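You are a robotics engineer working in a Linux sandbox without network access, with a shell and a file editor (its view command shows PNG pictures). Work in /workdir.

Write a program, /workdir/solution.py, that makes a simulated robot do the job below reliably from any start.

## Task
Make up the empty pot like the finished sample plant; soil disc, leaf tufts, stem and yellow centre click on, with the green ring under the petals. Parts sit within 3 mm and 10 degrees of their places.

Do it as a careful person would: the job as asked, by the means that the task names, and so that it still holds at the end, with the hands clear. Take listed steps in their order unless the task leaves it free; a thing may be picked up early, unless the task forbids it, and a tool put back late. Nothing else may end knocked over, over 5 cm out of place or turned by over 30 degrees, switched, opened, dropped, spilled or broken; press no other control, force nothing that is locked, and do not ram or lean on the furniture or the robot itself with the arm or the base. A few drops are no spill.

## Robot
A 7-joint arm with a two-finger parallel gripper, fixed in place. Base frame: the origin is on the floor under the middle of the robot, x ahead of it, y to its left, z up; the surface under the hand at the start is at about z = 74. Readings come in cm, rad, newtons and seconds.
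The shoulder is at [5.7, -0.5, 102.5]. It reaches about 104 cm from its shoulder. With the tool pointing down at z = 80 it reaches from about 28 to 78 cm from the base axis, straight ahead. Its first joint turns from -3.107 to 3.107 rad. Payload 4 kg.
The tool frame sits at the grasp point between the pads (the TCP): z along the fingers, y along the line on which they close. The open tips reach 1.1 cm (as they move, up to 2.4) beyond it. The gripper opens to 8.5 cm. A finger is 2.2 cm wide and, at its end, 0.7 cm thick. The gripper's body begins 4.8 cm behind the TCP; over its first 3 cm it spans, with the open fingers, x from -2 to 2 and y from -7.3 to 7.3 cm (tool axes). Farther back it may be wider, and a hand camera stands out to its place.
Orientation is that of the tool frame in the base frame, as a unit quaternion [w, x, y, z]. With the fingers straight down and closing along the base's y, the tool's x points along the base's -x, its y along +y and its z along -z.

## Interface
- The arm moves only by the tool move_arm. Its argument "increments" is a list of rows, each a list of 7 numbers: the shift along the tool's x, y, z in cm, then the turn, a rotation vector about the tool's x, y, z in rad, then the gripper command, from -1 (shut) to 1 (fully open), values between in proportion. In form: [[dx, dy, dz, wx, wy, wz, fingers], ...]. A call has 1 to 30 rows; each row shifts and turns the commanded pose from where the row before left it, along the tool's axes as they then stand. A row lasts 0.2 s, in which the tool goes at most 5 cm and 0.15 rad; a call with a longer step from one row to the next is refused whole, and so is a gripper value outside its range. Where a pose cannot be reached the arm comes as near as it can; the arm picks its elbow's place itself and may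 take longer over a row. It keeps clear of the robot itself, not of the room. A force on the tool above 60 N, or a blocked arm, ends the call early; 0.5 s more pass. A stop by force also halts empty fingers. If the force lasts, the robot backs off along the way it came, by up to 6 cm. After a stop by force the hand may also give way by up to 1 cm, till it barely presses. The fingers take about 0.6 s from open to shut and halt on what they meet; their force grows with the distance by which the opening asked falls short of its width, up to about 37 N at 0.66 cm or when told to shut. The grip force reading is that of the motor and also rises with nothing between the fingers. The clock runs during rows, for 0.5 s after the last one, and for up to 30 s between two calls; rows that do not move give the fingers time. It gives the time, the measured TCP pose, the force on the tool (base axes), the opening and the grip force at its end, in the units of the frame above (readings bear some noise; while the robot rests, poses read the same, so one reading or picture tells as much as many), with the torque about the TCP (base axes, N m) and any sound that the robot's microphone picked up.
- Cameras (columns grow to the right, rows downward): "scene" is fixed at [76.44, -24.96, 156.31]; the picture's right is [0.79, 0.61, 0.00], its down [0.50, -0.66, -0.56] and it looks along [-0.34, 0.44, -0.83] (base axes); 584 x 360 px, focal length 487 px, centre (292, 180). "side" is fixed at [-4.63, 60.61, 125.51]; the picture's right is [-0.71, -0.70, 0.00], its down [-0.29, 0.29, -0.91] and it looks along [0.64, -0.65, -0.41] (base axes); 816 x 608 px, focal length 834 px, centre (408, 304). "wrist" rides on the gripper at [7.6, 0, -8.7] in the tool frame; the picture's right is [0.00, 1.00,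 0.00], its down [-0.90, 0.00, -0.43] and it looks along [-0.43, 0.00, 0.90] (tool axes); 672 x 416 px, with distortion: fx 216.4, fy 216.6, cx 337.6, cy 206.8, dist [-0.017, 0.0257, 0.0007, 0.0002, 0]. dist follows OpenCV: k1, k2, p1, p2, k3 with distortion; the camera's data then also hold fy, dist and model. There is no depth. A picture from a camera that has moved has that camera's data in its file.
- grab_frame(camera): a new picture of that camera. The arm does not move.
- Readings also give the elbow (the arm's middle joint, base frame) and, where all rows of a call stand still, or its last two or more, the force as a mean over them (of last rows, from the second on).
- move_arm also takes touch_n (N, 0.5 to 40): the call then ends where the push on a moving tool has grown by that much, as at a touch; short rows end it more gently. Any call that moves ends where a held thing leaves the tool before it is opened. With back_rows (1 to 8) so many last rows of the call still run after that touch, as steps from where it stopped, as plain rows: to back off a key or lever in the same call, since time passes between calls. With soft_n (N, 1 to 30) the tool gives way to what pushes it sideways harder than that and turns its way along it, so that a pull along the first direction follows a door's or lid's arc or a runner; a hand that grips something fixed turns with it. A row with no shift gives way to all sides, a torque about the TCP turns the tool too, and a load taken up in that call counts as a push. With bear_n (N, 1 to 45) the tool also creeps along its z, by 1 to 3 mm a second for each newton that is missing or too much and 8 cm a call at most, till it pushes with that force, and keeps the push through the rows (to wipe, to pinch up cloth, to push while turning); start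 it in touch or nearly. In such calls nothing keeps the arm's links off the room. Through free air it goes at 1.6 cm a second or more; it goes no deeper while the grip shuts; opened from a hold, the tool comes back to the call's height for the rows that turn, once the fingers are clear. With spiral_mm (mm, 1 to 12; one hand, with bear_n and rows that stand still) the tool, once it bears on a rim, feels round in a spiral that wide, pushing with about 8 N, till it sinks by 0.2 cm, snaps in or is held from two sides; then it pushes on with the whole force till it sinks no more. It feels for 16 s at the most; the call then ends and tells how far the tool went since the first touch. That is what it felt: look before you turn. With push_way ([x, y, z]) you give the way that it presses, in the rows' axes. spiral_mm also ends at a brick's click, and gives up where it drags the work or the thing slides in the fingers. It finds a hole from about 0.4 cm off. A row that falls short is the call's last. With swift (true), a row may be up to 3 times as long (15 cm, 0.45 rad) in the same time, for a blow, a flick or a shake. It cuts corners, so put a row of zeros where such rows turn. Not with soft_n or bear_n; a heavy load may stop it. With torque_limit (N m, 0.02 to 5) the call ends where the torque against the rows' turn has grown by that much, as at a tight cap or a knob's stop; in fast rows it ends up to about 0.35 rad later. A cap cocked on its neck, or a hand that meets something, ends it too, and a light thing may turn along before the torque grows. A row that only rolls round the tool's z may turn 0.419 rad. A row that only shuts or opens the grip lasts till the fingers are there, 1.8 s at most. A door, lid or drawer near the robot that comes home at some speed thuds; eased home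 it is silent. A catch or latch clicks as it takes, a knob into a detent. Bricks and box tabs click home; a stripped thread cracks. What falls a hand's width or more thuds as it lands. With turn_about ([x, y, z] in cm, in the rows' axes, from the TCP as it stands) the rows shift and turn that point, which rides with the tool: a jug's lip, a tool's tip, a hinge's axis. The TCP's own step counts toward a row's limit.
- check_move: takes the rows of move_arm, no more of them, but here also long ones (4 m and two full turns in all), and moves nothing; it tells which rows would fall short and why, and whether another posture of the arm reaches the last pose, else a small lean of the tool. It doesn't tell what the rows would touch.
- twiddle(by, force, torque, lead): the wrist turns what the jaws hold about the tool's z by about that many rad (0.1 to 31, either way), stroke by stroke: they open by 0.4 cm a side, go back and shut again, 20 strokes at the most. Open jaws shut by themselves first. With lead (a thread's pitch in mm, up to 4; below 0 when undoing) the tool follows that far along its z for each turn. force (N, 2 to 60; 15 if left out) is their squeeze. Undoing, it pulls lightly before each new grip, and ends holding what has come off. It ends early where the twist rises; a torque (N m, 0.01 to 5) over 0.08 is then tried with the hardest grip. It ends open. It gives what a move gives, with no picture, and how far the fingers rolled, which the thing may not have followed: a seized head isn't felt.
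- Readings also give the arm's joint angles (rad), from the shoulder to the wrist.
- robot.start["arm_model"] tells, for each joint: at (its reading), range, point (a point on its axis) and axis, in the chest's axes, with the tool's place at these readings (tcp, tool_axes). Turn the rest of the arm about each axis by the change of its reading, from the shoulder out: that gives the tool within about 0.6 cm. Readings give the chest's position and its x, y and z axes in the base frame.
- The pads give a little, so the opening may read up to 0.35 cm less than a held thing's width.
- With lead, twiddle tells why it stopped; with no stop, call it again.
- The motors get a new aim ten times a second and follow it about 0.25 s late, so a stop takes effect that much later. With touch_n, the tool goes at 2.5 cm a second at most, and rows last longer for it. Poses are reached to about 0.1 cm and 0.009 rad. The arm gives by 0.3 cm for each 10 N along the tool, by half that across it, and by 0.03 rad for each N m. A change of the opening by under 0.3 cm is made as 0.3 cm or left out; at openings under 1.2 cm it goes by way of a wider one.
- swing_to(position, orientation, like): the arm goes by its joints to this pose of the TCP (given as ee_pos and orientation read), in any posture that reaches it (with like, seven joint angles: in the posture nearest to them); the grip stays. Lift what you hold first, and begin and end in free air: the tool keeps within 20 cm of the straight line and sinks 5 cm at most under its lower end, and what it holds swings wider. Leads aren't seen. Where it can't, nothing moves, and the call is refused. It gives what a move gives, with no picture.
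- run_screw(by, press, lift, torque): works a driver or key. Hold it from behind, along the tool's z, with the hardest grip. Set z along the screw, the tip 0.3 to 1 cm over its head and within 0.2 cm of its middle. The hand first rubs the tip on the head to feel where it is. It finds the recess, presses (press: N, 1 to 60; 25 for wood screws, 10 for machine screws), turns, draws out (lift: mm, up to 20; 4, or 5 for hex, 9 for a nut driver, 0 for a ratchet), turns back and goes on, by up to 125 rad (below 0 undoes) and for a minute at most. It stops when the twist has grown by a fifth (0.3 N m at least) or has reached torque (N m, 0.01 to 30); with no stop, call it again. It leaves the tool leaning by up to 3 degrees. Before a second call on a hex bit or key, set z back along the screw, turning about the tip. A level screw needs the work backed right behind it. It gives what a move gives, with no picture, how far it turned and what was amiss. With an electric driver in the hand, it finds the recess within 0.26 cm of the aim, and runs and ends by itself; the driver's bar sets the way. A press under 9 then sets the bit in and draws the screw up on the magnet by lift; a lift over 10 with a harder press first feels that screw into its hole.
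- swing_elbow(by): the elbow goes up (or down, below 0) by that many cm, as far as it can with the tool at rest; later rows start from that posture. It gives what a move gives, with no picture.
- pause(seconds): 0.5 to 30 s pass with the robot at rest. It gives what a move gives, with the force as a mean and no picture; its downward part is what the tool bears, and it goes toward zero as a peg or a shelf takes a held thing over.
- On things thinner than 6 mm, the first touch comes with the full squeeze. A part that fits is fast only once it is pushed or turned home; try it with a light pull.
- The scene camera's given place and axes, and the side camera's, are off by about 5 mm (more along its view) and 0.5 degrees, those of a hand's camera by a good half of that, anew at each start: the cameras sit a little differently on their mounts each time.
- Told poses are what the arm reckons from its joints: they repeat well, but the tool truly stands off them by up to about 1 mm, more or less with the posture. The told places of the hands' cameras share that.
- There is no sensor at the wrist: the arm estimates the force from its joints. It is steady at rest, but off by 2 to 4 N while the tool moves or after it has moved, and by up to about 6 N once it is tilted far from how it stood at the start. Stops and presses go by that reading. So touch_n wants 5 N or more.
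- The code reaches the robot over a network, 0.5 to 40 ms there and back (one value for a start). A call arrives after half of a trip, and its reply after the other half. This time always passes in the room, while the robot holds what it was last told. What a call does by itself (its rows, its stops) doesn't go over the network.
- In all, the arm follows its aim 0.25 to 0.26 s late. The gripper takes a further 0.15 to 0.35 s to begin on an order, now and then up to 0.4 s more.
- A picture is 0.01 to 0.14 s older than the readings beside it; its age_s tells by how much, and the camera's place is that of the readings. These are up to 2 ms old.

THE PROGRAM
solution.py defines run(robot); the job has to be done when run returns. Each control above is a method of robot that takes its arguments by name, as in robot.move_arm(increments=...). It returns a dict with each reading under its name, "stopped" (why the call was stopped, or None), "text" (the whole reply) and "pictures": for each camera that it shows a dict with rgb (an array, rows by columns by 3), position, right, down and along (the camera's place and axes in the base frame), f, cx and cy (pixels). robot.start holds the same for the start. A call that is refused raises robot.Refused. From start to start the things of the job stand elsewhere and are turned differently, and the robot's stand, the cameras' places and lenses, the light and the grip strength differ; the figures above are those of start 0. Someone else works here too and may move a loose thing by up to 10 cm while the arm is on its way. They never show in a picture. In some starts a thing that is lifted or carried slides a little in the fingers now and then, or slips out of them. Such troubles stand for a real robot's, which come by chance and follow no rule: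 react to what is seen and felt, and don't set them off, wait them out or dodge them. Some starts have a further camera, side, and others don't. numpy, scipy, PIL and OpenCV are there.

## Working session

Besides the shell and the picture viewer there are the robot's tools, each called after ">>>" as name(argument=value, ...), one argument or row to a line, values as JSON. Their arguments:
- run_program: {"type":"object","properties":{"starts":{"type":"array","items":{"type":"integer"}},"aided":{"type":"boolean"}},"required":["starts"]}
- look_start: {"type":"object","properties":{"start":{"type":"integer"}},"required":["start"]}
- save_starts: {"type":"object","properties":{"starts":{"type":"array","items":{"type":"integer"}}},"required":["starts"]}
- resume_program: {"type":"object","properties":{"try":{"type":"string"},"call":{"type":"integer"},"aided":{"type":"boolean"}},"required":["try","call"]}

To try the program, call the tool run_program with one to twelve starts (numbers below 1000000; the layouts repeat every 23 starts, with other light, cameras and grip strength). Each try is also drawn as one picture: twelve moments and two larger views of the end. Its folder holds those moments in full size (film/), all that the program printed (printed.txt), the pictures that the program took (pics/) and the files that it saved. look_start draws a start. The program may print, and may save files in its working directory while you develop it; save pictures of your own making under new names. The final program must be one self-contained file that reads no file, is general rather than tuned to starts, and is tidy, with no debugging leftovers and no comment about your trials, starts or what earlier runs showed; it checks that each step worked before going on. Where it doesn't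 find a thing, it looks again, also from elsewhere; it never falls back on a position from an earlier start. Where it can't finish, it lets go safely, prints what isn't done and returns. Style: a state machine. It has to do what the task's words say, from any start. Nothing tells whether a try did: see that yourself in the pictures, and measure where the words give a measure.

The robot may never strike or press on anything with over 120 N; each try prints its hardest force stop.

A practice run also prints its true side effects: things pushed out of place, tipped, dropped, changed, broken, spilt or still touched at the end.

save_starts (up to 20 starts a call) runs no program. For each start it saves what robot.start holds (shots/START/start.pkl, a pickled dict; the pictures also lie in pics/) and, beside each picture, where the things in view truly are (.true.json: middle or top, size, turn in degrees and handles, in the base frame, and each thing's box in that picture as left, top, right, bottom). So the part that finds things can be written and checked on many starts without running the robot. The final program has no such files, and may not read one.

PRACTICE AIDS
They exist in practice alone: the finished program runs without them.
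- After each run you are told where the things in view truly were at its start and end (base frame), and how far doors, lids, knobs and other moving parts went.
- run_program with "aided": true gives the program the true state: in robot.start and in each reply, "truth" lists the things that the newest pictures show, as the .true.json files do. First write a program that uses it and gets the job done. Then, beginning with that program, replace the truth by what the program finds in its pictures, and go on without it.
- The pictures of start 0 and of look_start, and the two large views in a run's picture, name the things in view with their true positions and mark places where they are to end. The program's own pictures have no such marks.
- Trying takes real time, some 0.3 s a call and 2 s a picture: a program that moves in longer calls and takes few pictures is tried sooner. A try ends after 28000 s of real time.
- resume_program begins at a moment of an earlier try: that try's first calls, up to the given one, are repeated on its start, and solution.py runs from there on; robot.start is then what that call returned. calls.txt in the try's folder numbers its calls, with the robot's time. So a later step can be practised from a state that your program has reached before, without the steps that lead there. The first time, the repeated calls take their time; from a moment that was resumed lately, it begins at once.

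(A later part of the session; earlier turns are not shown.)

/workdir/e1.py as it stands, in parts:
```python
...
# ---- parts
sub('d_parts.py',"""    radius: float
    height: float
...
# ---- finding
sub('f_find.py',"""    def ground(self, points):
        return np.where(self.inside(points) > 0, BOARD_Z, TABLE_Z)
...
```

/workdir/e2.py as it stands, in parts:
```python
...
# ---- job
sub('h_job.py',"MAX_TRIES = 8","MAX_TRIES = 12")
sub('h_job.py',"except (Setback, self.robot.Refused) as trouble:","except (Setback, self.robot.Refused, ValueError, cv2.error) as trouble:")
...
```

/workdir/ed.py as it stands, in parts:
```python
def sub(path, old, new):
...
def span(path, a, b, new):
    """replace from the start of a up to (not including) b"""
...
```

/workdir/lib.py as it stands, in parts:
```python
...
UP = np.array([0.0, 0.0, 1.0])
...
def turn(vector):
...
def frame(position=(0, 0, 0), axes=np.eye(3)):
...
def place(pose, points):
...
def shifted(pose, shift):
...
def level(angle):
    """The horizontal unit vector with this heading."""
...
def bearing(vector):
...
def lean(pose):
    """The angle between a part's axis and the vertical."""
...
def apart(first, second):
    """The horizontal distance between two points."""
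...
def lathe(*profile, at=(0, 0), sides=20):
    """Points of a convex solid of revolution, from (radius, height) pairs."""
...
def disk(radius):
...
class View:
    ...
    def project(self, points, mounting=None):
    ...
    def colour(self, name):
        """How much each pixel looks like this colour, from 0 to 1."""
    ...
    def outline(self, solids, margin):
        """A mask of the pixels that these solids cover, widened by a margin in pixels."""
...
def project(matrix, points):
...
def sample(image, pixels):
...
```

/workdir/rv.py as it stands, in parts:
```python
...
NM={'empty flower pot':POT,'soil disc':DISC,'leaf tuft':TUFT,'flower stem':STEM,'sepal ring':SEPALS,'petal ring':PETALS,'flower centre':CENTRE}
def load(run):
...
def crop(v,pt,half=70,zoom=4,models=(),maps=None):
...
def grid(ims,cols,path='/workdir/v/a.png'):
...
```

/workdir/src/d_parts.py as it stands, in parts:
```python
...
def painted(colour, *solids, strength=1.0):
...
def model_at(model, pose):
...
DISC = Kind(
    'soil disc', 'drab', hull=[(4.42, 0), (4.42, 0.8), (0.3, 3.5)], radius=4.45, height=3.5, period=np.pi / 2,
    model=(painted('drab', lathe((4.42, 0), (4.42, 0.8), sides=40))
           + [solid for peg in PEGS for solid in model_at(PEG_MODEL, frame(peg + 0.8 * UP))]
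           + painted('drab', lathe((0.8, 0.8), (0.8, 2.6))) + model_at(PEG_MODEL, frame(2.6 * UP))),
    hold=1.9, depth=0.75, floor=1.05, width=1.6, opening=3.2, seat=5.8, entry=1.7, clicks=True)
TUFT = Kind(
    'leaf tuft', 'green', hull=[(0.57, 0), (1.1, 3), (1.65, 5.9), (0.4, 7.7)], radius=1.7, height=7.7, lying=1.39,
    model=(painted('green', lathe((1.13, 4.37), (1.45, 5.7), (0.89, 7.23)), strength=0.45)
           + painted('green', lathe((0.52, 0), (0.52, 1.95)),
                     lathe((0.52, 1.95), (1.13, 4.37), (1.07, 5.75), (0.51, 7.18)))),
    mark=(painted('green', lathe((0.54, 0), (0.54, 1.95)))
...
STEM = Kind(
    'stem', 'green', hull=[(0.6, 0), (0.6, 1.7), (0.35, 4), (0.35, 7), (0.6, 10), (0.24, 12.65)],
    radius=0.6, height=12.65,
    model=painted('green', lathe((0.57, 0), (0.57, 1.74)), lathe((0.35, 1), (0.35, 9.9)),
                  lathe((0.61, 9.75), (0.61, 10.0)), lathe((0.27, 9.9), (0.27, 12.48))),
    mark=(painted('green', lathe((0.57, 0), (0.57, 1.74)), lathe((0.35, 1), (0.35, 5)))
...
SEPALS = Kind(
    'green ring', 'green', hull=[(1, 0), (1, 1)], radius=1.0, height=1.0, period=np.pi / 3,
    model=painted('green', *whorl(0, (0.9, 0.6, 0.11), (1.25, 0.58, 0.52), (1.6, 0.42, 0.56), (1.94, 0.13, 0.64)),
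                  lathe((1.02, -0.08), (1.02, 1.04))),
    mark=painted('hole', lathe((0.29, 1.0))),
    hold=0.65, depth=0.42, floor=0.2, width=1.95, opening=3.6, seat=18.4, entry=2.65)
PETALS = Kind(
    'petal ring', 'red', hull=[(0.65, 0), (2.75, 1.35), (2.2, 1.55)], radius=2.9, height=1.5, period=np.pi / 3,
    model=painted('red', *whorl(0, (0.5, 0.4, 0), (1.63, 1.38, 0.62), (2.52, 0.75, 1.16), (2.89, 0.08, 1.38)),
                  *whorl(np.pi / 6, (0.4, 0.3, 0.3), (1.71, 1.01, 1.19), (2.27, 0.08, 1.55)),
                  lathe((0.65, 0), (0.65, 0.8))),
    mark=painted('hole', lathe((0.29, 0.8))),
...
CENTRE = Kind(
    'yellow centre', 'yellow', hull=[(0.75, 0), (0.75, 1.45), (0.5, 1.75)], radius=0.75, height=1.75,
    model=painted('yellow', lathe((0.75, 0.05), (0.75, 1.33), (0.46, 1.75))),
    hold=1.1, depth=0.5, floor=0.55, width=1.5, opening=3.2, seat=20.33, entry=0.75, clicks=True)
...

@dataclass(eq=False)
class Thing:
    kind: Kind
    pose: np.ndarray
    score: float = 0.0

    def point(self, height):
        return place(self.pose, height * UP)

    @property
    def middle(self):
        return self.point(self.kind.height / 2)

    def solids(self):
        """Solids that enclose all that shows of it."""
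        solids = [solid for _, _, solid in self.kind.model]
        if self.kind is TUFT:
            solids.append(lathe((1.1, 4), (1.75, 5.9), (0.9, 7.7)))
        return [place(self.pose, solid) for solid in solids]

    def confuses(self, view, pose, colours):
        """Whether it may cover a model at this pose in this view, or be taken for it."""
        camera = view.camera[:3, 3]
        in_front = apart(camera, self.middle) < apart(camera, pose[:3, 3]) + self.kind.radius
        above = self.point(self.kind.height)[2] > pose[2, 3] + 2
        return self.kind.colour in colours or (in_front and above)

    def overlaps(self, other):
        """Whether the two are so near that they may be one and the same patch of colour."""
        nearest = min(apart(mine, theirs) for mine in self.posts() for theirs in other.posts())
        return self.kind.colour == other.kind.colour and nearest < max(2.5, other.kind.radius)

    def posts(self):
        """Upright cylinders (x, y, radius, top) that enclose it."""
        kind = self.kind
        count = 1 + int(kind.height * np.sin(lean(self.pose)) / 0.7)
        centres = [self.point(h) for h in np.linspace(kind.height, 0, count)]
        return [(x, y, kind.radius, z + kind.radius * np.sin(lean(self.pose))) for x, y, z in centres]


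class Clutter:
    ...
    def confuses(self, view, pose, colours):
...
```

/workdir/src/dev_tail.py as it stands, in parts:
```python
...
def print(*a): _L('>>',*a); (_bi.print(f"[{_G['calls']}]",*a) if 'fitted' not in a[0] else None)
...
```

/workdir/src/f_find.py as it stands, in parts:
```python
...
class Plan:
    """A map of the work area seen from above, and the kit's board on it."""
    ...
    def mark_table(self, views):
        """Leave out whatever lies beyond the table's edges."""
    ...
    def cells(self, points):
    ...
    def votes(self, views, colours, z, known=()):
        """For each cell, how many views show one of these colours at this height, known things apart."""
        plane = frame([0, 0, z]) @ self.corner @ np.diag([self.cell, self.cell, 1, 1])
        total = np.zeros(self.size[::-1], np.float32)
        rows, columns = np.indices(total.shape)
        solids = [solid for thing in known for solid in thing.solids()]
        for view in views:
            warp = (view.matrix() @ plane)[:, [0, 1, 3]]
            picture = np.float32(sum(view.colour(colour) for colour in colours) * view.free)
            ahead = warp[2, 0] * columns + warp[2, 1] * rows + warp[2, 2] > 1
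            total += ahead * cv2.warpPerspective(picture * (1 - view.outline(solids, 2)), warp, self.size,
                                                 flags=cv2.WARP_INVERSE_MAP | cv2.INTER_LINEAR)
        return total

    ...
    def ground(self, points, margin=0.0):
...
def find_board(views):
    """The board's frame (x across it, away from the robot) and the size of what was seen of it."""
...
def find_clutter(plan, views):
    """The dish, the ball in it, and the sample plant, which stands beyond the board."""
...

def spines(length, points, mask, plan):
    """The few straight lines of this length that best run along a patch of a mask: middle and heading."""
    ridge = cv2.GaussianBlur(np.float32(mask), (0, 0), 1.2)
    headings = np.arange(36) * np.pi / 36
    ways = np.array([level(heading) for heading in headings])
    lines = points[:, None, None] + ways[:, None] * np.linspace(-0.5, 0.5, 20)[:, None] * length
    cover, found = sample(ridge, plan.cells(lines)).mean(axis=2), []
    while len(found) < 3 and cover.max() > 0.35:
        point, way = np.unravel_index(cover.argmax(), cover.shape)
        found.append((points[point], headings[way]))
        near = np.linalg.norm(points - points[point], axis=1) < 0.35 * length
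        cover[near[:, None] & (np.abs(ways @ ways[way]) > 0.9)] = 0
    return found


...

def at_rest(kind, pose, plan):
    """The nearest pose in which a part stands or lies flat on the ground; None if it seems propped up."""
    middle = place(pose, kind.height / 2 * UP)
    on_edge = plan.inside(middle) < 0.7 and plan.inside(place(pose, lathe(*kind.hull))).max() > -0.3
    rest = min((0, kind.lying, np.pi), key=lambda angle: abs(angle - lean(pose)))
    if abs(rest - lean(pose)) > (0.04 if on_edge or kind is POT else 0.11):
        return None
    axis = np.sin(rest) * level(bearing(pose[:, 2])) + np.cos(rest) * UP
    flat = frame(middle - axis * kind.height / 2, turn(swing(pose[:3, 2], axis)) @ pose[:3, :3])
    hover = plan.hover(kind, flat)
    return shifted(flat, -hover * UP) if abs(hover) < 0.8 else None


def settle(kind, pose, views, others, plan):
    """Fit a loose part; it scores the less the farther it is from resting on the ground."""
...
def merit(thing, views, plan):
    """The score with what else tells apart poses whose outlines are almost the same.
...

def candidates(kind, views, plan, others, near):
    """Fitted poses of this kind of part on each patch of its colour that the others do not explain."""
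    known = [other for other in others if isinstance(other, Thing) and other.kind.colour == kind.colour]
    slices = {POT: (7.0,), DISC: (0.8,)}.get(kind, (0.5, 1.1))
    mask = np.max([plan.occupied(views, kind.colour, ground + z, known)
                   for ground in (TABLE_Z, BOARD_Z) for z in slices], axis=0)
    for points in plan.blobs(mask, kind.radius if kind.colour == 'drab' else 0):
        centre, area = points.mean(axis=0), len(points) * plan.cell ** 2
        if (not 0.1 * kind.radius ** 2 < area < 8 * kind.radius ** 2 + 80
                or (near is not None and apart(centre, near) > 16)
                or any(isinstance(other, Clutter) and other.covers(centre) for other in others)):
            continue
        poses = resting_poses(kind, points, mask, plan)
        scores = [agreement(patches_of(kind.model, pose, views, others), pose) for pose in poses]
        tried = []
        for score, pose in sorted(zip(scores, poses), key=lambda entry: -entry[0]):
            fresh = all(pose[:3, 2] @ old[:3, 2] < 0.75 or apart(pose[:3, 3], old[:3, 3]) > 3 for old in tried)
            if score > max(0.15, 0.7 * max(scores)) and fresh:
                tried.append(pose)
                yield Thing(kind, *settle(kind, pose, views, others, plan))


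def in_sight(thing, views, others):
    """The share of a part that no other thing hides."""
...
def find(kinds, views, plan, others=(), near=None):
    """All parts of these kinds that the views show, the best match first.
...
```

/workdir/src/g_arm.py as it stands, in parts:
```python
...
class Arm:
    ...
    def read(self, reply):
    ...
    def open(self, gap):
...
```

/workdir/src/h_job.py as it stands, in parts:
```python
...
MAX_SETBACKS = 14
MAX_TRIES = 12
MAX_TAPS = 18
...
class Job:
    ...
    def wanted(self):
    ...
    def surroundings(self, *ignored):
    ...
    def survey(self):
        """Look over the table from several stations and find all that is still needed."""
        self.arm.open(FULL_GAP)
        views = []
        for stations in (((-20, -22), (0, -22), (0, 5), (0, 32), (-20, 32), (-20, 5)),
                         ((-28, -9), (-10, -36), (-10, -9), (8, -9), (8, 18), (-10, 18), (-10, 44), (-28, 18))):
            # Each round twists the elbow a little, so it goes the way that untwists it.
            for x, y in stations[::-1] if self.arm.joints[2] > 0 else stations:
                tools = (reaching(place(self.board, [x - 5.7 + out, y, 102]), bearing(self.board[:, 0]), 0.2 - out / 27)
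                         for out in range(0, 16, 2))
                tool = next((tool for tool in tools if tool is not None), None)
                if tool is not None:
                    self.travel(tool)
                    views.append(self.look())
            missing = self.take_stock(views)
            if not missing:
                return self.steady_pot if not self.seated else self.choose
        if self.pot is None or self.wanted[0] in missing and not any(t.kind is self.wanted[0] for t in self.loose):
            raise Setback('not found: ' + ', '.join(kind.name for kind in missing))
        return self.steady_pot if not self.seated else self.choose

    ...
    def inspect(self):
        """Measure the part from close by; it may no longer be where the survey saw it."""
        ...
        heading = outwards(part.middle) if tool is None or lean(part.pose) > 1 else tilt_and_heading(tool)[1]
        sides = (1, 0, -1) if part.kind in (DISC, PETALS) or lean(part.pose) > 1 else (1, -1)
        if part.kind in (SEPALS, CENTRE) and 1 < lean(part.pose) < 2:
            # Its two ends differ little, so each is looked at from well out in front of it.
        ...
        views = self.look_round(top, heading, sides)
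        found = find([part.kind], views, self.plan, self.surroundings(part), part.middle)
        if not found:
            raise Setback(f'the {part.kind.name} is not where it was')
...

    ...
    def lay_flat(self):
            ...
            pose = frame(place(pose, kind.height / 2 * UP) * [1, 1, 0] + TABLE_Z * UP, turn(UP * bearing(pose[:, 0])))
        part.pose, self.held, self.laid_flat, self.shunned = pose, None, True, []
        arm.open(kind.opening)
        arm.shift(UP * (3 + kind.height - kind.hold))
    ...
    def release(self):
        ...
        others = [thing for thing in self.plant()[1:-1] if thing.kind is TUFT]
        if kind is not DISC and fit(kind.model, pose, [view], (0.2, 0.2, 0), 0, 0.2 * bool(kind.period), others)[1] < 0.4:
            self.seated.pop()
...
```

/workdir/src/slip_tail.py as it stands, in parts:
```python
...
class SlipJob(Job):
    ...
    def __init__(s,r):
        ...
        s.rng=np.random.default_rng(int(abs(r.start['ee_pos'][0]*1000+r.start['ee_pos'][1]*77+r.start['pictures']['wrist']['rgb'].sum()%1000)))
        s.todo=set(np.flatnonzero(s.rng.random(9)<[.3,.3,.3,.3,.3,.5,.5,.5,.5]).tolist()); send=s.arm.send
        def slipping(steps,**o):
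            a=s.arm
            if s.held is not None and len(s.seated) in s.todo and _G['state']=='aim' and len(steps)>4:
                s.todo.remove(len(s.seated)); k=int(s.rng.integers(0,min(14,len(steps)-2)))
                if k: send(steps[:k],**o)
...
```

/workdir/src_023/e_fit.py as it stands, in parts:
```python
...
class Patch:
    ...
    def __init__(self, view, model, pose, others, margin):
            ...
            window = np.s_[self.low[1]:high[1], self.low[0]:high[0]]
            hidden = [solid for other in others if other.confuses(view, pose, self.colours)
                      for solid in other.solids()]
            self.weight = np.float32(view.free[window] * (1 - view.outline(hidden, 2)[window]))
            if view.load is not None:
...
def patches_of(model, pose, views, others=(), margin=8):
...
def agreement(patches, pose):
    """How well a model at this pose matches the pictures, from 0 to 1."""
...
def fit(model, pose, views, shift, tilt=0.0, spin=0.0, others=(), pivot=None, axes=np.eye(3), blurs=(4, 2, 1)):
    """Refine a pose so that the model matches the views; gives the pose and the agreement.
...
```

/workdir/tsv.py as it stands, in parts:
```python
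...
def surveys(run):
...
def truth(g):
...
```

```bash
cd /workdir; python3 summ2.py 025 | cut -c1-700; cat lg.sh; bash lg.sh 025_start19 20 60 170 | grep -v "^   #" | cut -c1-200
```

```text
025_start3 fitted 9 taps 1 1 1 1 1 1 1 1 1 | snaps 15 14 18 16 15 15 17 | side stem 2.7 centre 3.5 | #98:aim: DROP leaf tuft row 13/20 at [54. -7. 98.] pot 2; #175:aim:THUD; #175:aim: DROP leaf tuft row 10/20 at [56.  6. 92.] pot 12; #224:insert: the arm fell short of its goal; #227:flat; #302:flat; #328:flat; #352:flat; #400:aim:THUD; #400:aim: DROP stem row 6/16 at [ 60.  -9. 102.] pot 5; #460:aim:THUD; #460:aim: DROP green ring row 4/23 at [ 58. -18.  90.] pot 12; #514:flat; #558:aim:THUD; #558:aim: DROP yellow centre row 4/19 at [64. -7. 93.] pot 9; #590:flat
025_start5 fitted 9 taps 1 1 1 1 1 1 1 1 1 | snaps 17 14 15 16 15 16 15 | side stem 1.5 centre 2.9 | #216:aim:THUD; #216:aim: DROP green ring row 8/22 at [52.  7. 94.] pot 9; #270:flat; #271:lay_flat: the part slipped in the fingers
025_start6 fitted 9 taps 1 1 1 1 1 1 1 2 5 | snaps 16 15 17 16 17 14 16 | side stem 2.5 centre 1.9 | #107:flat; #155:flat; #203:flat; #250:aim: DROP stem row 2/20 at [65. -9. 95.] pot 20; #311:aim:THUD; #311:aim: DROP green ring row 4/21 at [46. -8. 94.] pot 9; #395:aim:THUD; #395:aim: DROP yellow centre row 9/19 at [55.  4. 99.] pot 8
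025_start10 fitted 9 taps 1 1 1 1 1 1 1 3 1 | snaps 14 14 14 17 16 13 14 | side stem 3.2 centre 2.2 | #40:aim: DROP soil disc row 11/15 at [44. -1. 93.] pot 7; #136:aim:THUD; #136:aim: DROP leaf tuft row 4/16 at [45. 13. 92.] pot 15; #167:flat; #246:aim: the part slipped in the fingers; #277:flat; #296:aim:THUD ; STOPPED IN ROW 23: THE HELD THING LEFT THE TOOL; THE COMMANDED POSE IS NOW THE MEASURED ONE; #296:aim: the part slipped in the fingers; #327:flat; #351:flat; #374:flat; #398:flat
025_start16 fitted 9 taps 1 1 2 1 1 2 1 1 1 | snaps 15 14 14 16 15 15 14 | side stem 2.0 centre 1.9 | #221:aim:THUD; #221:aim: DROP green ring row 5/16 at [48.  6. 92.] pot 11; #301:aim: DROP yellow centre row 3/22 at [ 59. -17.  88.] pot 15
025_start19 fitted 9 taps 1 1 1 1 1 2 1 3 2 | snaps 15 14 16 13 13 14 15 | side stem 2.2 centre 3.1 | #39:inspect: the soil disc is not where it was; #166:flat; #241:aim:THUD; #241:aim: DROP stem row 4/23 at [63.  8. 95.] pot 20; #305:aim:THUD; #305:aim: DROP green ring row 9/16 at [46. 28. 98.] pot 7; #363:aim:THUD; #363:aim: DROP petal ring row 6/23 at [54. 10. 91.] pot 12
#!/bin/bash
# lg.sh run from to : log lines between two call numbers
awk -v a=$2 -v b=$3 '{ if (match($0,/^   #[0-9]+/)) { n=substr($0,5,RLENGTH-4)+0 } if (n>=a && n<=b) print }' /workdir/runs/$1/log.txt | sed 's/stopped in row.*/TOUCH/; s/mean force: [^;]*//; s/ QQ//' | cut -c1-${4:-200}
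    pot [47.9  20.73 77.75] lean 0 h-111 err [ 0.1  -0.07  0.05] tilt 0
== choose  t=85.4 call=33
== inspect soil disc t=85.4 call=33
>> inspect: the soil disc is not where it was
== recover soil disc t=93.3 call=39
== survey soil disc t=95.6 call=40
    pot [47.93 20.81 77.75] lean 0 h-0 err [0.13 0.01 0.05] tilt 0
    petal ring [57.8   2.4  75.65] lean 0 h177 err [ 0.2   0.1  -0.05] tilt 0
    green ring [47.37 31.14 74.5 ] lean 0 h0 err [0.17 0.14 0.  ] tilt 0
    leaf tuft [68.28 38.52 78.75] lean 0 h0 err [0.18 0.12 0.05] tilt 0
    soil disc [42.14 11.66 75.75] lean 0 h-125 err [0.14 0.16 0.05] tilt 0
    leaf tuft [66.11 23.59 78.75] lean 0 h0 err [0.21 0.09 0.05] tilt 0
    stem [68.01  2.62 81.23] lean 0 h0 err [0.11 0.02 0.03] tilt 0
    leaf tuft [76.59 -0.08 78.75] lean 0 h0 err [ 0.19 -0.08  0.05] tilt 0
    yellow centre [67.45 14.26 75.78] lean 0 h0 err [ 0.15  0.06 -0.02] tilt 0
    leaf tuft [41.19 30.58 77.85] lean 0 h0 err [0.09 0.08 0.05] tilt 0
    cpu 22.9
== steady_pot  t=119.6 call=53
    pot [47.89 20.75 77.75] lean 0 h96 err [ 0.09 -0.05  0.05] tilt 0
== choose  t=150.0 call=59
== inspect soil disc t=150.0 call=59
```

```bash
cd /workdir && bash lg.sh 025_start3 98 400 230 | grep -E "^==|^>>|lean [1-9][0-9]|stopped|heard|short" | cut -c1-260 | head -90
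```

```text
>> aim: DROP leaf tuft row 13/20 at [54. -7. 98.] pot 2
== recover leaf tuft t=169.9 call=98
== survey leaf tuft t=173.1 call=101
    petal ring [ 46.3  -18.31  74.91] lean 10 h154 err [-0.1   0.19  0.01] tilt 9
== choose  t=245.7 call=130
== inspect leaf tuft t=245.7 call=130
== grasp leaf tuft t=284.4 call=134
== aim leaf tuft t=295.4 call=143
== insert leaf tuft t=299.9 call=145
   #156 4r {'bear_n': 18} [56.76, -8.44, 88.72] F[-0.3, -0.2, 17.6] g3.35 q=[-0.3, 0.6, -0.2, 1.5, 0.2, 1.0, -0.9] rel [0.15 0.01 0.01] ; heard: snap
== release leaf tuft t=314.3 call=157
>> leaf tuft fitted
== choose  t=316.4 call=160
== inspect leaf tuft t=316.4 call=160
== grasp leaf tuft t=324.4 call=164
== aim leaf tuft t=335.8 call=173
   #175 2r  [55.89, 5.83, 91.85] F[0.2, 0.5, 3.0] g4.53 q=[-0.4, 0.7, -0.8, 1.5, 0.6, 1.2, 0.9]  heard: thud
>> aim: DROP leaf tuft row 10/20 at [56.  6. 92.] pot 12
== recover leaf tuft t=339.4 call=175
== survey leaf tuft t=342.7 call=178
    petal ring [ 46.29 -18.31  74.91] lean 10 h153 err [-0.11  0.19  0.01] tilt 9
== choose  t=420.4 call=207
== inspect leaf tuft t=420.4 call=207
== grasp leaf tuft t=456.6 call=211
== aim leaf tuft t=468.6 call=220
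== insert leaf tuft t=473.2 call=222
>> insert: the arm fell short of its goal
== recover leaf tuft t=474.9 call=224
== lay_flat leaf tuft t=477.3 call=227
== inspect leaf tuft t=488.5 call=233
== grasp leaf tuft t=493.7 call=237
== aim leaf tuft t=504.0 call=245
== insert leaf tuft t=509.9 call=247
   #258 4r {'bear_n': 16} [52.69, -7.73, 88.69] F[-0.4, 0.9, 15.6] g3.41 q=[0.1, 0.6, 0.4, 1.7, -0.2, 0.9, -2.2] rel [ 0.05 -0.   -0.05] ; heard: snap
== release leaf tuft t=524.0 call=259
>> leaf tuft fitted
== choose  t=526.5 call=262
== survey  t=526.5 call=262
    petal ring [ 46.34 -18.34  75.14] lean 12 h156 err [-0.06  0.16  0.24] tilt 9
    leaf tuft [41.34 -8.31 75.25] lean 80 h-20 err [-0.26  0.19  0.05] tilt 79
== choose  t=553.9 call=275
== inspect leaf tuft t=553.9 call=275
    leaf tuft [41.46 -8.39 75.25] lean 80 h-21 err [-0.14  0.11  0.05] tilt 79
== grasp leaf tuft t=583.4 call=281
== nudge leaf tuft t=583.4 call=281
== inspect leaf tuft t=598.2 call=287
    leaf tuft [39.   -9.56 75.25] lean 80 h-7 err [-0.2   0.04  0.05] tilt 79
== grasp leaf tuft t=608.9 call=293
    held [-5.89  0.02  1.81] [ 1.   -0.   -0.07] leaf tuft [39.03 -9.57 79.29] lean 80 h-7 err [-0.07  0.03 -0.01] tilt 79
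== lay_flat leaf tuft t=621.2 call=302
== inspect leaf tuft t=633.1 call=307
    leaf tuft [ 32.86 -31.31  75.25] lean 80 h135 err [0.06 0.09 0.05] tilt 79
== inspect leaf tuft t=652.7 call=314
    leaf tuft [ 32.77 -31.31  75.25] lean 80 h135 err [-0.03  0.09  0.05] tilt 79
== grasp leaf tuft t=660.8 call=320
    held [ 5.67 -0.01  2.8 ] [-0.96  0.   -0.27] leaf tuft [ 32.77 -31.27  79.33] lean 80 h135 err [-0.03  0.13  0.03] tilt 79
== lay_flat leaf tuft t=671.6 call=328
== inspect leaf tuft t=684.3 call=334
    leaf tuft [ 32.13 -34.13  75.25] lean 80 h-49 err [-0.07  0.17 -0.05] tilt 80
== inspect leaf tuft t=693.4 call=338
    leaf tuft [ 32.09 -34.11  75.25] lean 80 h-50 err [-0.11  0.19 -0.05] tilt 80
== grasp leaf tuft t=701.5 call=344
    held [-3.71  0.03  5.8 ] [ 0.64 -0.01 -0.77] leaf tuft [ 32.11 -34.11  79.23] lean 80 h-50 err [-0.09  0.09  0.03] tilt 79
== lay_flat leaf tuft t=712.9 call=352
== inspect leaf tuft t=724.5 call=357
== grasp leaf tuft t=732.2 call=361
== aim leaf tuft t=742.4 call=369
== insert leaf tuft t=750.1 call=372
   #381 4r {'bear_n': 16} [53.5, -3.77, 88.88] F[0.5, -1.3, 15.4] g3.32 q=[-0.5, 0.7, -0.7, 1.6, 0.5, 1.1, 1.9] rel [-0.02 -0.02  0.04] ; heard: snap
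== release leaf tuft t=762.6 call=382
>> leaf tuft fitted
== choose  t=765.1 call=385
== inspect stem t=765.1 call=385
== grasp stem t=773.7 call=389
== aim stem t=785.5 call=398
   #400 2r  [59.59, -8.96, 101.75] F[0.4, 0.3, 1.5] g2.33 q=[-0.2, 0.6, -0.1, 1.1, 0.1, 1.4, -0.1]  heard: thud
>> aim: DROP stem row 6/16 at [ 60.  -9. 102.] pot 5
== recover stem t=788.8 call=400
```

```bash
cd /workdir && bash lg.sh 025_start3 220 233 250; cat > t12.py <<'EOF'
from rv import *
V=load('025_start3'); ims=[]
for c in (105,111,145,222,247,268):
    v=min(V,key=lambda v:abs(v.s['call']-c)); print(v.s['call'],[(t['centre'],t['tilt']) for t in v.s['truth'] if t['name']=='leaf tuft'])
    ims.append(crop(v,np.array([53,-6,82]),110,2))
grid(ims,3)
EOF
python3 t12.py
```

```text
   #220 1r  [56.61, 6.95, 86.15] F[3.8, -0.4, 1.4] g3.35 q=[-0.0, 0.7, -0.3, 1.5, 0.2, 0.9, -0.0]  
    held [-0.01  0.01  7.14] [ 0. -0. -1.] leaf tuft [56.63  6.96 82.86] lean 0 h-173 err [0.03 0.06 0.06] tilt 1
== aim leaf tuft t=468.6 call=220
   #221 20r  [53.31, -3.84, 93.47] F[2.4, 0.3, 0.0] g3.35 q=[-0.6, 0.6, -0.8, 1.6, 0.5, 1.2, 1.9]  
   #222 pic 63
      fit n=15 v=1 score 0.76 moved [0.09 0.07 0.  ] rot [-0.   -0.    0.54]
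      fit n=1 v=1 score 0.71 moved [ 0.04 -0.03  0.  ] rot [0. 0. 0.]
      fit n=2 v=1 score 0.79 moved [0.14 0.2  0.  ] rot [ 1.9  -1.38  0.  ]
    held [0.06 0.24 7.13] [-0.01 -0.04 -1.  ] leaf tuft [53.34 -3.77 90.18] lean 2 h-127 err [-0.06  0.13  0.08] tilt 1
    seat [53.41 -3.8  81.5 ] vs pot [ 0.04 -0.03  0.  ] pot [55.16 -6.04 78.65] lean 0 h179 err [0.06 0.16 0.05] tilt 0
== insert leaf tuft t=473.2 call=222
   #223 1r  [53.41, -3.74, 93.47] F[3.0, -0.8, 0.8] g3.35 q=[-0.5, 0.7, -0.8, 1.5, 0.5, 1.2, 1.9] rel [0.04 0.02 4.83] 
   #224 1r  [53.7, -3.67, 91.26] F[0.3, -0.5, 19.1] g3.35 q=[-0.5, 0.7, -0.8, 1.6, 0.6, 1.2, 1.8] rel [-0.15 -0.21  2.62] 
>> insert: the arm fell short of its goal
== recover leaf tuft t=474.9 call=224
   #225 2r  [53.51, -3.83, 95.31] F[0.9, 0.6, -1.2] g3.35 q=[-0.6, 0.6, -0.8, 1.5, 0.5, 1.3, 1.9]  
   #226 1r  [53.51, -3.83, 95.27] F[0.8, 0.6, -0.9] g3.35 q=[-0.6, 0.6, -0.8, 1.5, 0.5, 1.3, 1.9]  
   #227 1r  [53.52, -3.83, 95.28] F[0.8, 0.7, -0.9] g3.35 q=[-0.6, 0.6, -0.8, 1.5, 0.5, 1.3, 1.9]  
== lay_flat leaf tuft t=477.3 call=227
   #228 pic 64
   #229 21r  [40.95, 10.74, 83.64] F[1.1, -1.1, 1.4] g3.35 q=[-0.0, 0.5, -0.4, 2.1, 0.2, 0.6, -0.1]  
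   #230 14r {'touch_n': 5} [41.02, 10.76, 81.28] F[1.1, 0.0, 1.9] g3.35 q=[-0.0, 0.5, -0.3, 2.1, 0.2, 0.6, -0.2]  TOUCH
   #231 1r  [40.99, 10.75, 81.41] F[1.1, -0.6, 1.0] g3.35 q=[-0.0, 0.5, -0.3, 2.1, 0.2, 0.6, -0.2]  
   #232 1r  [40.99, 10.76, 81.41] F[1.2, -0.6, 1.0] g5.21 q=[-0.0, 0.5, -0.3, 2.1, 0.2, 0.6, -0.2]  
   #233 2r  [40.97, 10.7, 86.23] F[0.7, 0.9, 0.7] g5.21 q=[-0.1, 0.4, -0.4, 2.0, 0.2, 0.7, -0.1]  
== inspect leaf tuft t=488.5 call=233
104 [([57.5, -4.4, 85.4], 0), ([68.6, 12.6, 78.7], 0), ([59.9, 21.9, 78.7], 0), ([52.1, -6.2, 85.4], 0)]
110 [([57.5, -4.4, 85.4], 0), ([68.6, 12.6, 78.7], 0), ([59.9, 21.9, 78.7], 0), ([52.1, -6.2, 85.4], 0)]
145 [([57.5, -4.4, 85.4], 0), ([56.8, -8.5, 90.1], 0), ([59.9, 21.9, 78.7], 0), ([52.1, -6.2, 85.4], 0)]
222 [([57.5, -4.4, 85.4], 0), ([57.0, -8.5, 85.4], 0), ([53.4, -3.9, 90.1], 1), ([52.1, -6.3, 85.4], 0)]
247 [([57.5, -4.4, 85.4], 0), ([57.0, -8.5, 85.4], 0), ([52.9, -7.8, 90.2], 1), ([41.6, -8.5, 75.3], 79)]
267 [([57.5, -4.4, 85.4], 0), ([57.0, -8.5, 85.4], 0), ([52.8, -8.0, 85.4], 0), ([41.6, -8.5, 75.2], 79)]
```

View /workdir/v/a.png

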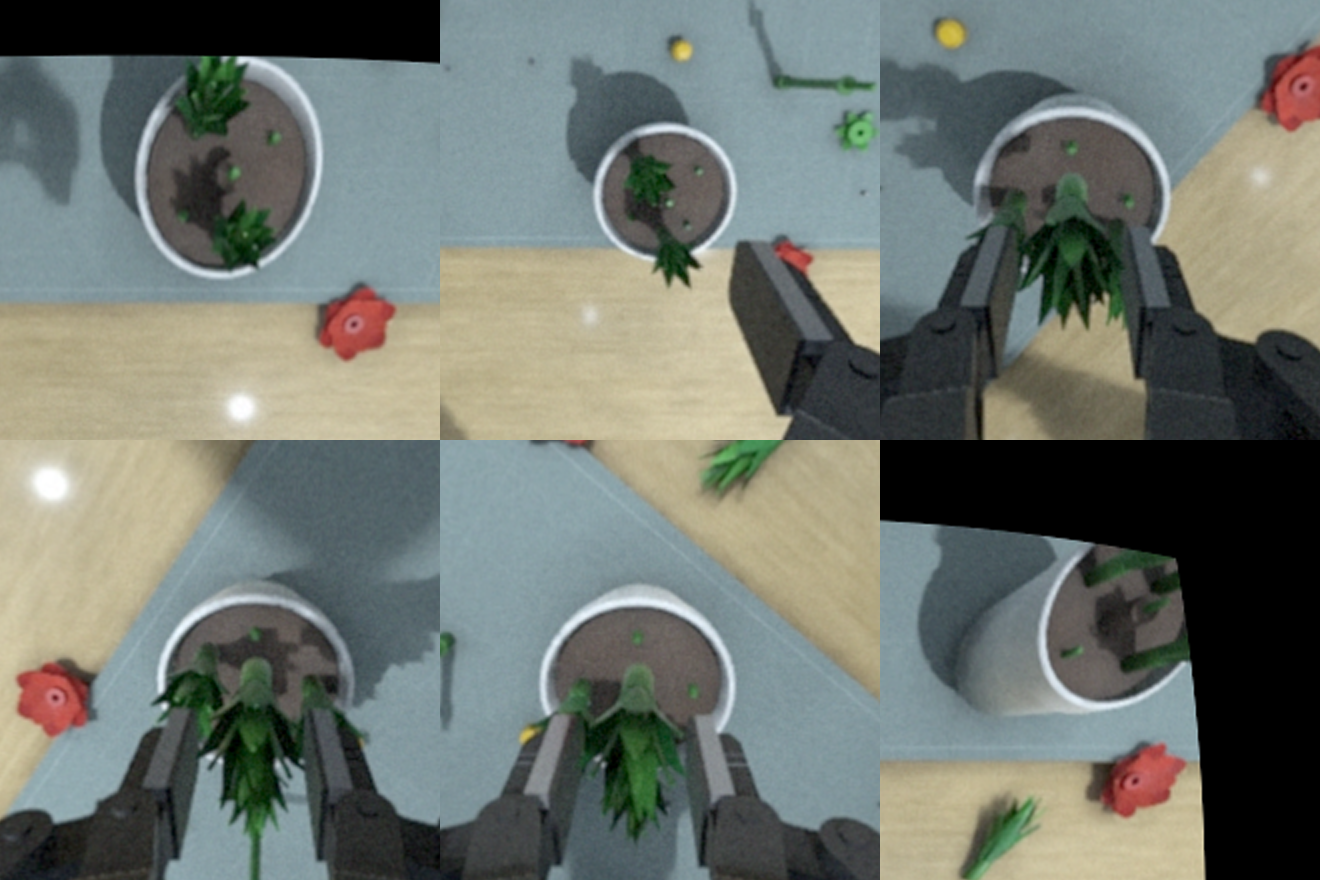

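```bash
cd /workdir && python3 - <<'EOF'
from ed import *
span('d_parts.py','@dataclass(eq=False)\nclass Thing','    def overlaps','''@dataclass(eq=False)
class Thing:
    kind: Kind
    pose: np.ndarray
    score: float = 0.0
    perched: bool = False  # whether it rests on or against something else

    def point(self, height):
        return place(self.pose, height * UP)

    @property
    def middle(self):
        return self.point(self.kind.height / 2)

    def solids(self, colours=None, above=np.inf):
        """Solids that enclose all that shows of it; or only those of some colours or above a height."""
        model = self.kind.model + (painted('green', lathe((1.1, 4), (1.75, 5.9), (0.9, 7.7))) if self.kind is TUFT else [])
        return [solid for colour, _, solid in model_at(model, self.pose)
                if colours is None or colour in colours or solid[:, 2].max() > above]

    def confusing(self, view, pose, colours):
        """Its solids that may cover a model at this pose in this view, or be taken for it."""
        camera = view.camera[:3, 3]
        in_front = apart(camera, self.middle) < apart(camera, pose[:3, 3]) + self.kind.radius
        return self.solids(colours, pose[2, 3] + 2 if in_front else np.inf)

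''')
sub('d_parts.py','''        kind = self.kind
        count = 1''','''        kind = self.kind
        if kind is DISC and lean(self.pose) < 0.04:
            return [(*self.point(0)[:2], radius, self.point(top)[2]) for radius, top in ((4.45, 1.7), (0.8, 3.5))]
        count = 1''')
sub('d_parts.py','''    def confuses(self, view, pose, colours):
        nearest = np.linalg.norm(self.footprint - view.camera[:2, 3], axis=1).min() - self.margin
        return self.top > pose[2, 3] + 4 and nearest < apart(view.camera[:3, 3], pose[:3, 3]) + 3
''','''    def confusing(self, view, pose, colours):
        nearest = np.linalg.norm(self.footprint - view.camera[:2, 3], axis=1).min() - self.margin
        in_front = nearest < apart(view.camera[:3, 3], pose[:3, 3]) + 3
        return self.solids() if in_front and self.top > pose[2, 3] + 4 else []
''')
sub('d_parts.py','''    def solids(self):
        corners''','''    def solids(self, colours=None):
        corners''')
sub('e_fit.py','''            hidden = [solid for other in others if other.confuses(view, pose, self.colours)
                      for solid in other.solids()]
''','''            hidden = [solid for other in others for solid in other.confusing(view, pose, self.colours)]
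''')
sub('f_find.py','''        solids = [solid for thing in known for solid in thing.solids()]
''','''        solids = [solid for thing in known for solid in thing.solids(colours)]
''')
sub('f_find.py',"known = [other for other in others if isinstance(other, Thing) and other.kind.colour == kind.colour]","known = [other for other in others if isinstance(other, Thing)]")
span('f_find.py','def spines','def at_rest','''def spines(length, points, ways, density):
    """The few straight lines of this length, through the points, that run where it is densest."""
    lines = points[:, None, None] + ways[:, None] * np.linspace(-0.5, 0.5, 16)[:, None] * length
    cover, found = density(lines).mean(axis=2), []
    while len(found) < 3 and cover.max() > 0.35:
        point, way = np.unravel_index(cover.argmax(), cover.shape)
        found += [(points[point], ways[way]), (points[point], -ways[way])]
        near = np.linalg.norm(points - points[point], axis=1) < 0.35 * length
        cover[near[:, None] & (np.abs(ways @ ways[way]) > 0.9)] = 0
    return found


def posed(kind, middle, slope, heading=0.0, spin=0.0):
    axes = turn(UP * heading) @ turn([0, slope, 0]) @ turn(UP * spin)
    return frame(middle - axes[:, 2] * kind.height / 2, axes)


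def spins_of(kind):
    return kind.period * np.arange(3 if kind.period else 1) / 3


def resting_poses(kind, points, mask, plan):
    """The ways in which a part may stand or lie on this patch of a mask."""
    centre = points.mean(axis=0)
    poses = [posed(kind, centre, 0, 0, spin) for spin in spins_of(kind)]
    if kind in (SEPALS, PETALS, CENTRE):
        poses += [posed(kind, centre, np.pi, 0, spin) for spin in spins_of(kind)]
    if kind in (SEPALS, CENTRE):
        poses += [posed(kind, centre, slope, heading, spin)
                  for slope in ([kind.lying, 2.35] if kind is CENTRE else [kind.lying])
                  for heading in np.arange(12) * np.pi / 6 for spin in spins_of(kind)]
    if kind in (TUFT, STEM):
        ridge = cv2.GaussianBlur(np.float32(mask), (0, 0), 1.2)
        ways = np.array([level(heading) for heading in np.arange(36) * np.pi / 36])
        poses += [posed(kind, middle, kind.lying, bearing(way)) for middle, way in
                  spines(kind.height, points, ways, lambda spots: sample(ridge, plan.cells(spots)))]
    return [shifted(pose, (plan.ground(centre) - place(pose, lathe(*kind.hull))[:, 2].min()) * UP) for pose in poses]


''')
sub('f_find.py','while len(found) < 3 and','while len(found) < 6 and')
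s=open('/workdir/src/f_find.py').read()
open('/workdir/src/f_find.py','w').write(s+'''

def find_perched(kind, views, plan, others, near=None):
    """A part that rests on or against something else, at any height and slant; a list of one or none."""
    known = [solid for other in others for solid in other.solids([kind.colour])]
    maps = [(3 * cv2.dilate(view.colour(kind.colour), disk(1)) - 2) * view.free * (1 - view.outline(known, 2))
            for view in views]

    def density(spots):
        """How many views show the colour here, less twice as many as do not; 1 for three or more."""
        return np.clip(sum(sample(np.pad(votes, 1), view.project(spots) + 1)
                           for votes, view in zip(maps, views)) / 3, -1, 1)

    flat = plan.points(plan.table[:, :] * (np.indices(plan.table.shape) % 2 == 0).all(axis=0))
    flat = flat if near is None else flat[np.linalg.norm((flat - near)[:, :2], axis=1) < 12]
    points = np.vstack([spots[density(spots) > 0.5] for spots in flat + np.arange(75, 97, 0.7)[:, None, None] * UP])
    if not len(points):
        return []
    points = points[::1 + len(points) // 500]
    slopes = np.arange(10) * np.pi / 18
    ways = np.array([posed(kind, 0 * UP, slope, heading)[:3, 2] for slope in slopes
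                     for heading in np.linspace(0, 2 * np.pi, 1 + int(30 * np.sin(slope)), endpoint=False)])
    if kind.height > 5:
        starts = spines(kind.height, points, ways, density)
    else:
        together = np.linalg.norm(points[:, None] - points, axis=2) < kind.radius + 0.5
        starts = [(points[together[together.sum(axis=1).argmax()]].mean(axis=0), side * way)
                  for way in ways[::7] for side in (1, -1)]
    poses = [posed(kind, middle, np.arccos(way[2]), bearing(way), spin) for middle, way in starts for spin in spins_of(kind)]
    poses.sort(key=lambda pose: -agreement(patches_of(kind.model, pose, views, others), pose))
    things = [Thing(kind, *fit(kind.model, pose, views, (1, 1, 1), 0.3, 0.3 * bool(kind.period), others), True)
              for pose in poses[:6]]
    things = [thing for thing in things if thing.score > 0.5 and in_sight(thing, views, others) > 0.25]
    return sorted(things, key=lambda thing: -merit(thing, views, plan))[:1]
''')
EOF
python3 build.py; cat > t13.py <<'EOF'
from tsv import *
run=sys.argv[1]; S=surveys(run); V=[v for v in load(run) if v.s['tag']=='survey' and int(sys.argv[2])<=v.s['call']<=int(sys.argv[3])]
B,_=find_board(S[0]); plan=Plan(B,(-45,-55),(35,60),0.3); plan.mark_table(V); cl=find_clutter(plan,V); T=truth(V); O=[]
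for t in T:
    k=NM[t['name']]
    if apart(t['centre'],eval(sys.argv[5]))>0.3 and t['tilt']<15: O.append(Thing(k,frame(np.array(t['centre'])-k.height/2*UP)))
t0=time.time(); r=find_perched(eval(sys.argv[4]),V,plan,O+cl); print(len(V),[(x.middle,np.degrees(lean(x.pose)),x.score,in_sight(x,V,O)) for x in r],time.time()-t0)
EOF
python3 t13.py 025_start3 100 130 TUFT "(52.1,-6.2)"; python3 t13.py 025_start3 100 130 TUFT "(0,0)";  python3 t13.py 025_start3 100 130 STEM "(62.9,-16.5)"; python3 t13.py 025_start3 100 130 PETALS "(46.4,-18.5)"
```

```text
14 [(array([52.07, -6.16, 85.19]), np.float64(1.4200438916227125), np.float64(0.7877747860176728), np.float64(0.9243888961361485))] 4.789123773574829
14 [] 0.8441245555877686
14 [(array([ 62.79, -16.41,  81.29]), np.float64(0.17011940132886352), np.float64(0.8762927554635677), np.float64(0.9777962302029989))] 2.957521438598633
14 [(array([ 46.18, -18.24,  75.81]), np.float64(169.74754220176214), np.float64(0.9207961605688365), np.float64(0.9533045053692147))] 9.218562841415405
```

```bash
cd /workdir && python3 - <<'EOF'
from ed import *
sub('f_find.py','''        poses = resting_poses(kind, points, mask, plan)
        scores = [agreement(patches_of(kind.model, pose, views, others), pose) for pose in poses]
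        tried = []
        for score, pose in sorted(zip(scores, poses), key=lambda entry: -entry[0]):
            fresh = all(pose[:3, 2] @ old[:3, 2] < 0.75 or apart(pose[:3, 3], old[:3, 3]) > 3 for old in tried)
            if score > max(0.15, 0.7 * max(scores)) and fresh:
                tried.append(pose)
                yield Thing(kind, *settle(kind, pose, views, others, plan))
''','''        for pose in promising(kind, resting_poses(kind, points, mask, plan), views, others):
            yield Thing(kind, *settle(kind, pose, views, others, plan))
''')
sub('f_find.py','def candidates(','''def promising(kind, poses, views, others):
    """The clearly different ones among those poses that match the views best."""
    scores = [agreement(patches_of(kind.model, pose, views, others), pose) for pose in poses]
    chosen = []
    for score, pose in sorted(zip(scores, poses), key=lambda entry: -entry[0]):
        fresh = all(pose[:3, 2] @ old[:3, 2] < 0.75 or apart(pose[:3, 3], old[:3, 3]) > 3 for old in chosen)
        if score > max(0.15, 0.7 * max(scores)) and fresh:
            chosen.append(pose)
    return chosen


def candidates(''')
sub('f_find.py','''    poses.sort(key=lambda pose: -agreement(patches_of(kind.model, pose, views, others), pose))
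''','')
sub('f_find.py','for pose in poses[:6]]','for pose in promising(kind, poses, views, others)]')
sub('f_find.py',"plan.points(plan.table[:, :] * (np.indices(plan.table.shape) % 2 == 0).all(axis=0))","plan.points(plan.table * (np.indices(plan.table.shape) % 2).all(axis=0))")
sub('h_job.py','''        if self.pot is None or self.wanted[0] in missing and not any(t.kind is self.wanted[0] for t in self.loose):
''','''        for kind in missing:
            if kind.colour != 'drab':
                self.loose += find_perched(kind, views, self.plan, self.surroundings())
        if self.pot is None or not any(thing.kind is self.wanted[0] for thing in self.loose):
''')
sub('h_job.py','''        sides = (1, 0, -1) if part.kind in (DISC, PETALS) or lean(part.pose) > 1 else (1, -1)
''','''        sides = (1, 0, -1) if part.kind in (DISC, PETALS) or lean(part.pose) > 1 or part.perched else (1, -1)
''')
sub('h_job.py','''        found = find([part.kind], views, self.plan, self.surroundings(part), part.middle)
''','''        scene = views, self.plan, self.surroundings(part), part.middle
        found = find_perched(part.kind, *scene) if part.perched else find([part.kind], *scene)
''')
sub('h_job.py','''        part.pose, self.held, self.laid_flat, self.shunned = pose, None, True, []
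''','''        part.pose, part.perched, self.held, self.laid_flat, self.shunned = pose, False, None, True, []
''')
sub('h_job.py','MAX_TRIES = 12','MAX_TRIES = 20')
sub('h_job.py','''        if kind is not DISC and fit(kind.model, pose, [view], (0.2, 0.2, 0), 0, 0.2 * bool(kind.period), others)[1] < 0.4:''',
'''        if not kind.clicks and fit(kind.model, pose, [view], (0.2, 0.2, 0), 0, 0.2, others)[1] < 0.4:''')
s=open('/workdir/src/slip_tail.py').read()
open('/workdir/src/pot_tail.py','w').write(s.replace("[.3,.3,.3,.3,.3,.5,.5,.5,.5]","[0,.4,.4,.4,.4,.6,0,.6,0]").replace("k=int(s.rng.integers(0,min(14,len(steps)-2)))","k=len(steps)-2-int(s.rng.integers(0,7 if s.part.kind is TUFT else 9))").replace("len(steps)>4","len(steps)>10"))
EOF
python3 build.py pot;  python3 t13.py 025_start3 100 130 PETALS "(46.4,-18.5)"
```

```text
14 [(array([ 46.31, -18.32,  74.94]), np.float64(10.523719950281887), np.float64(0.9515532723031777), np.float64(0.9536525523666678))] 12.667815446853638
```

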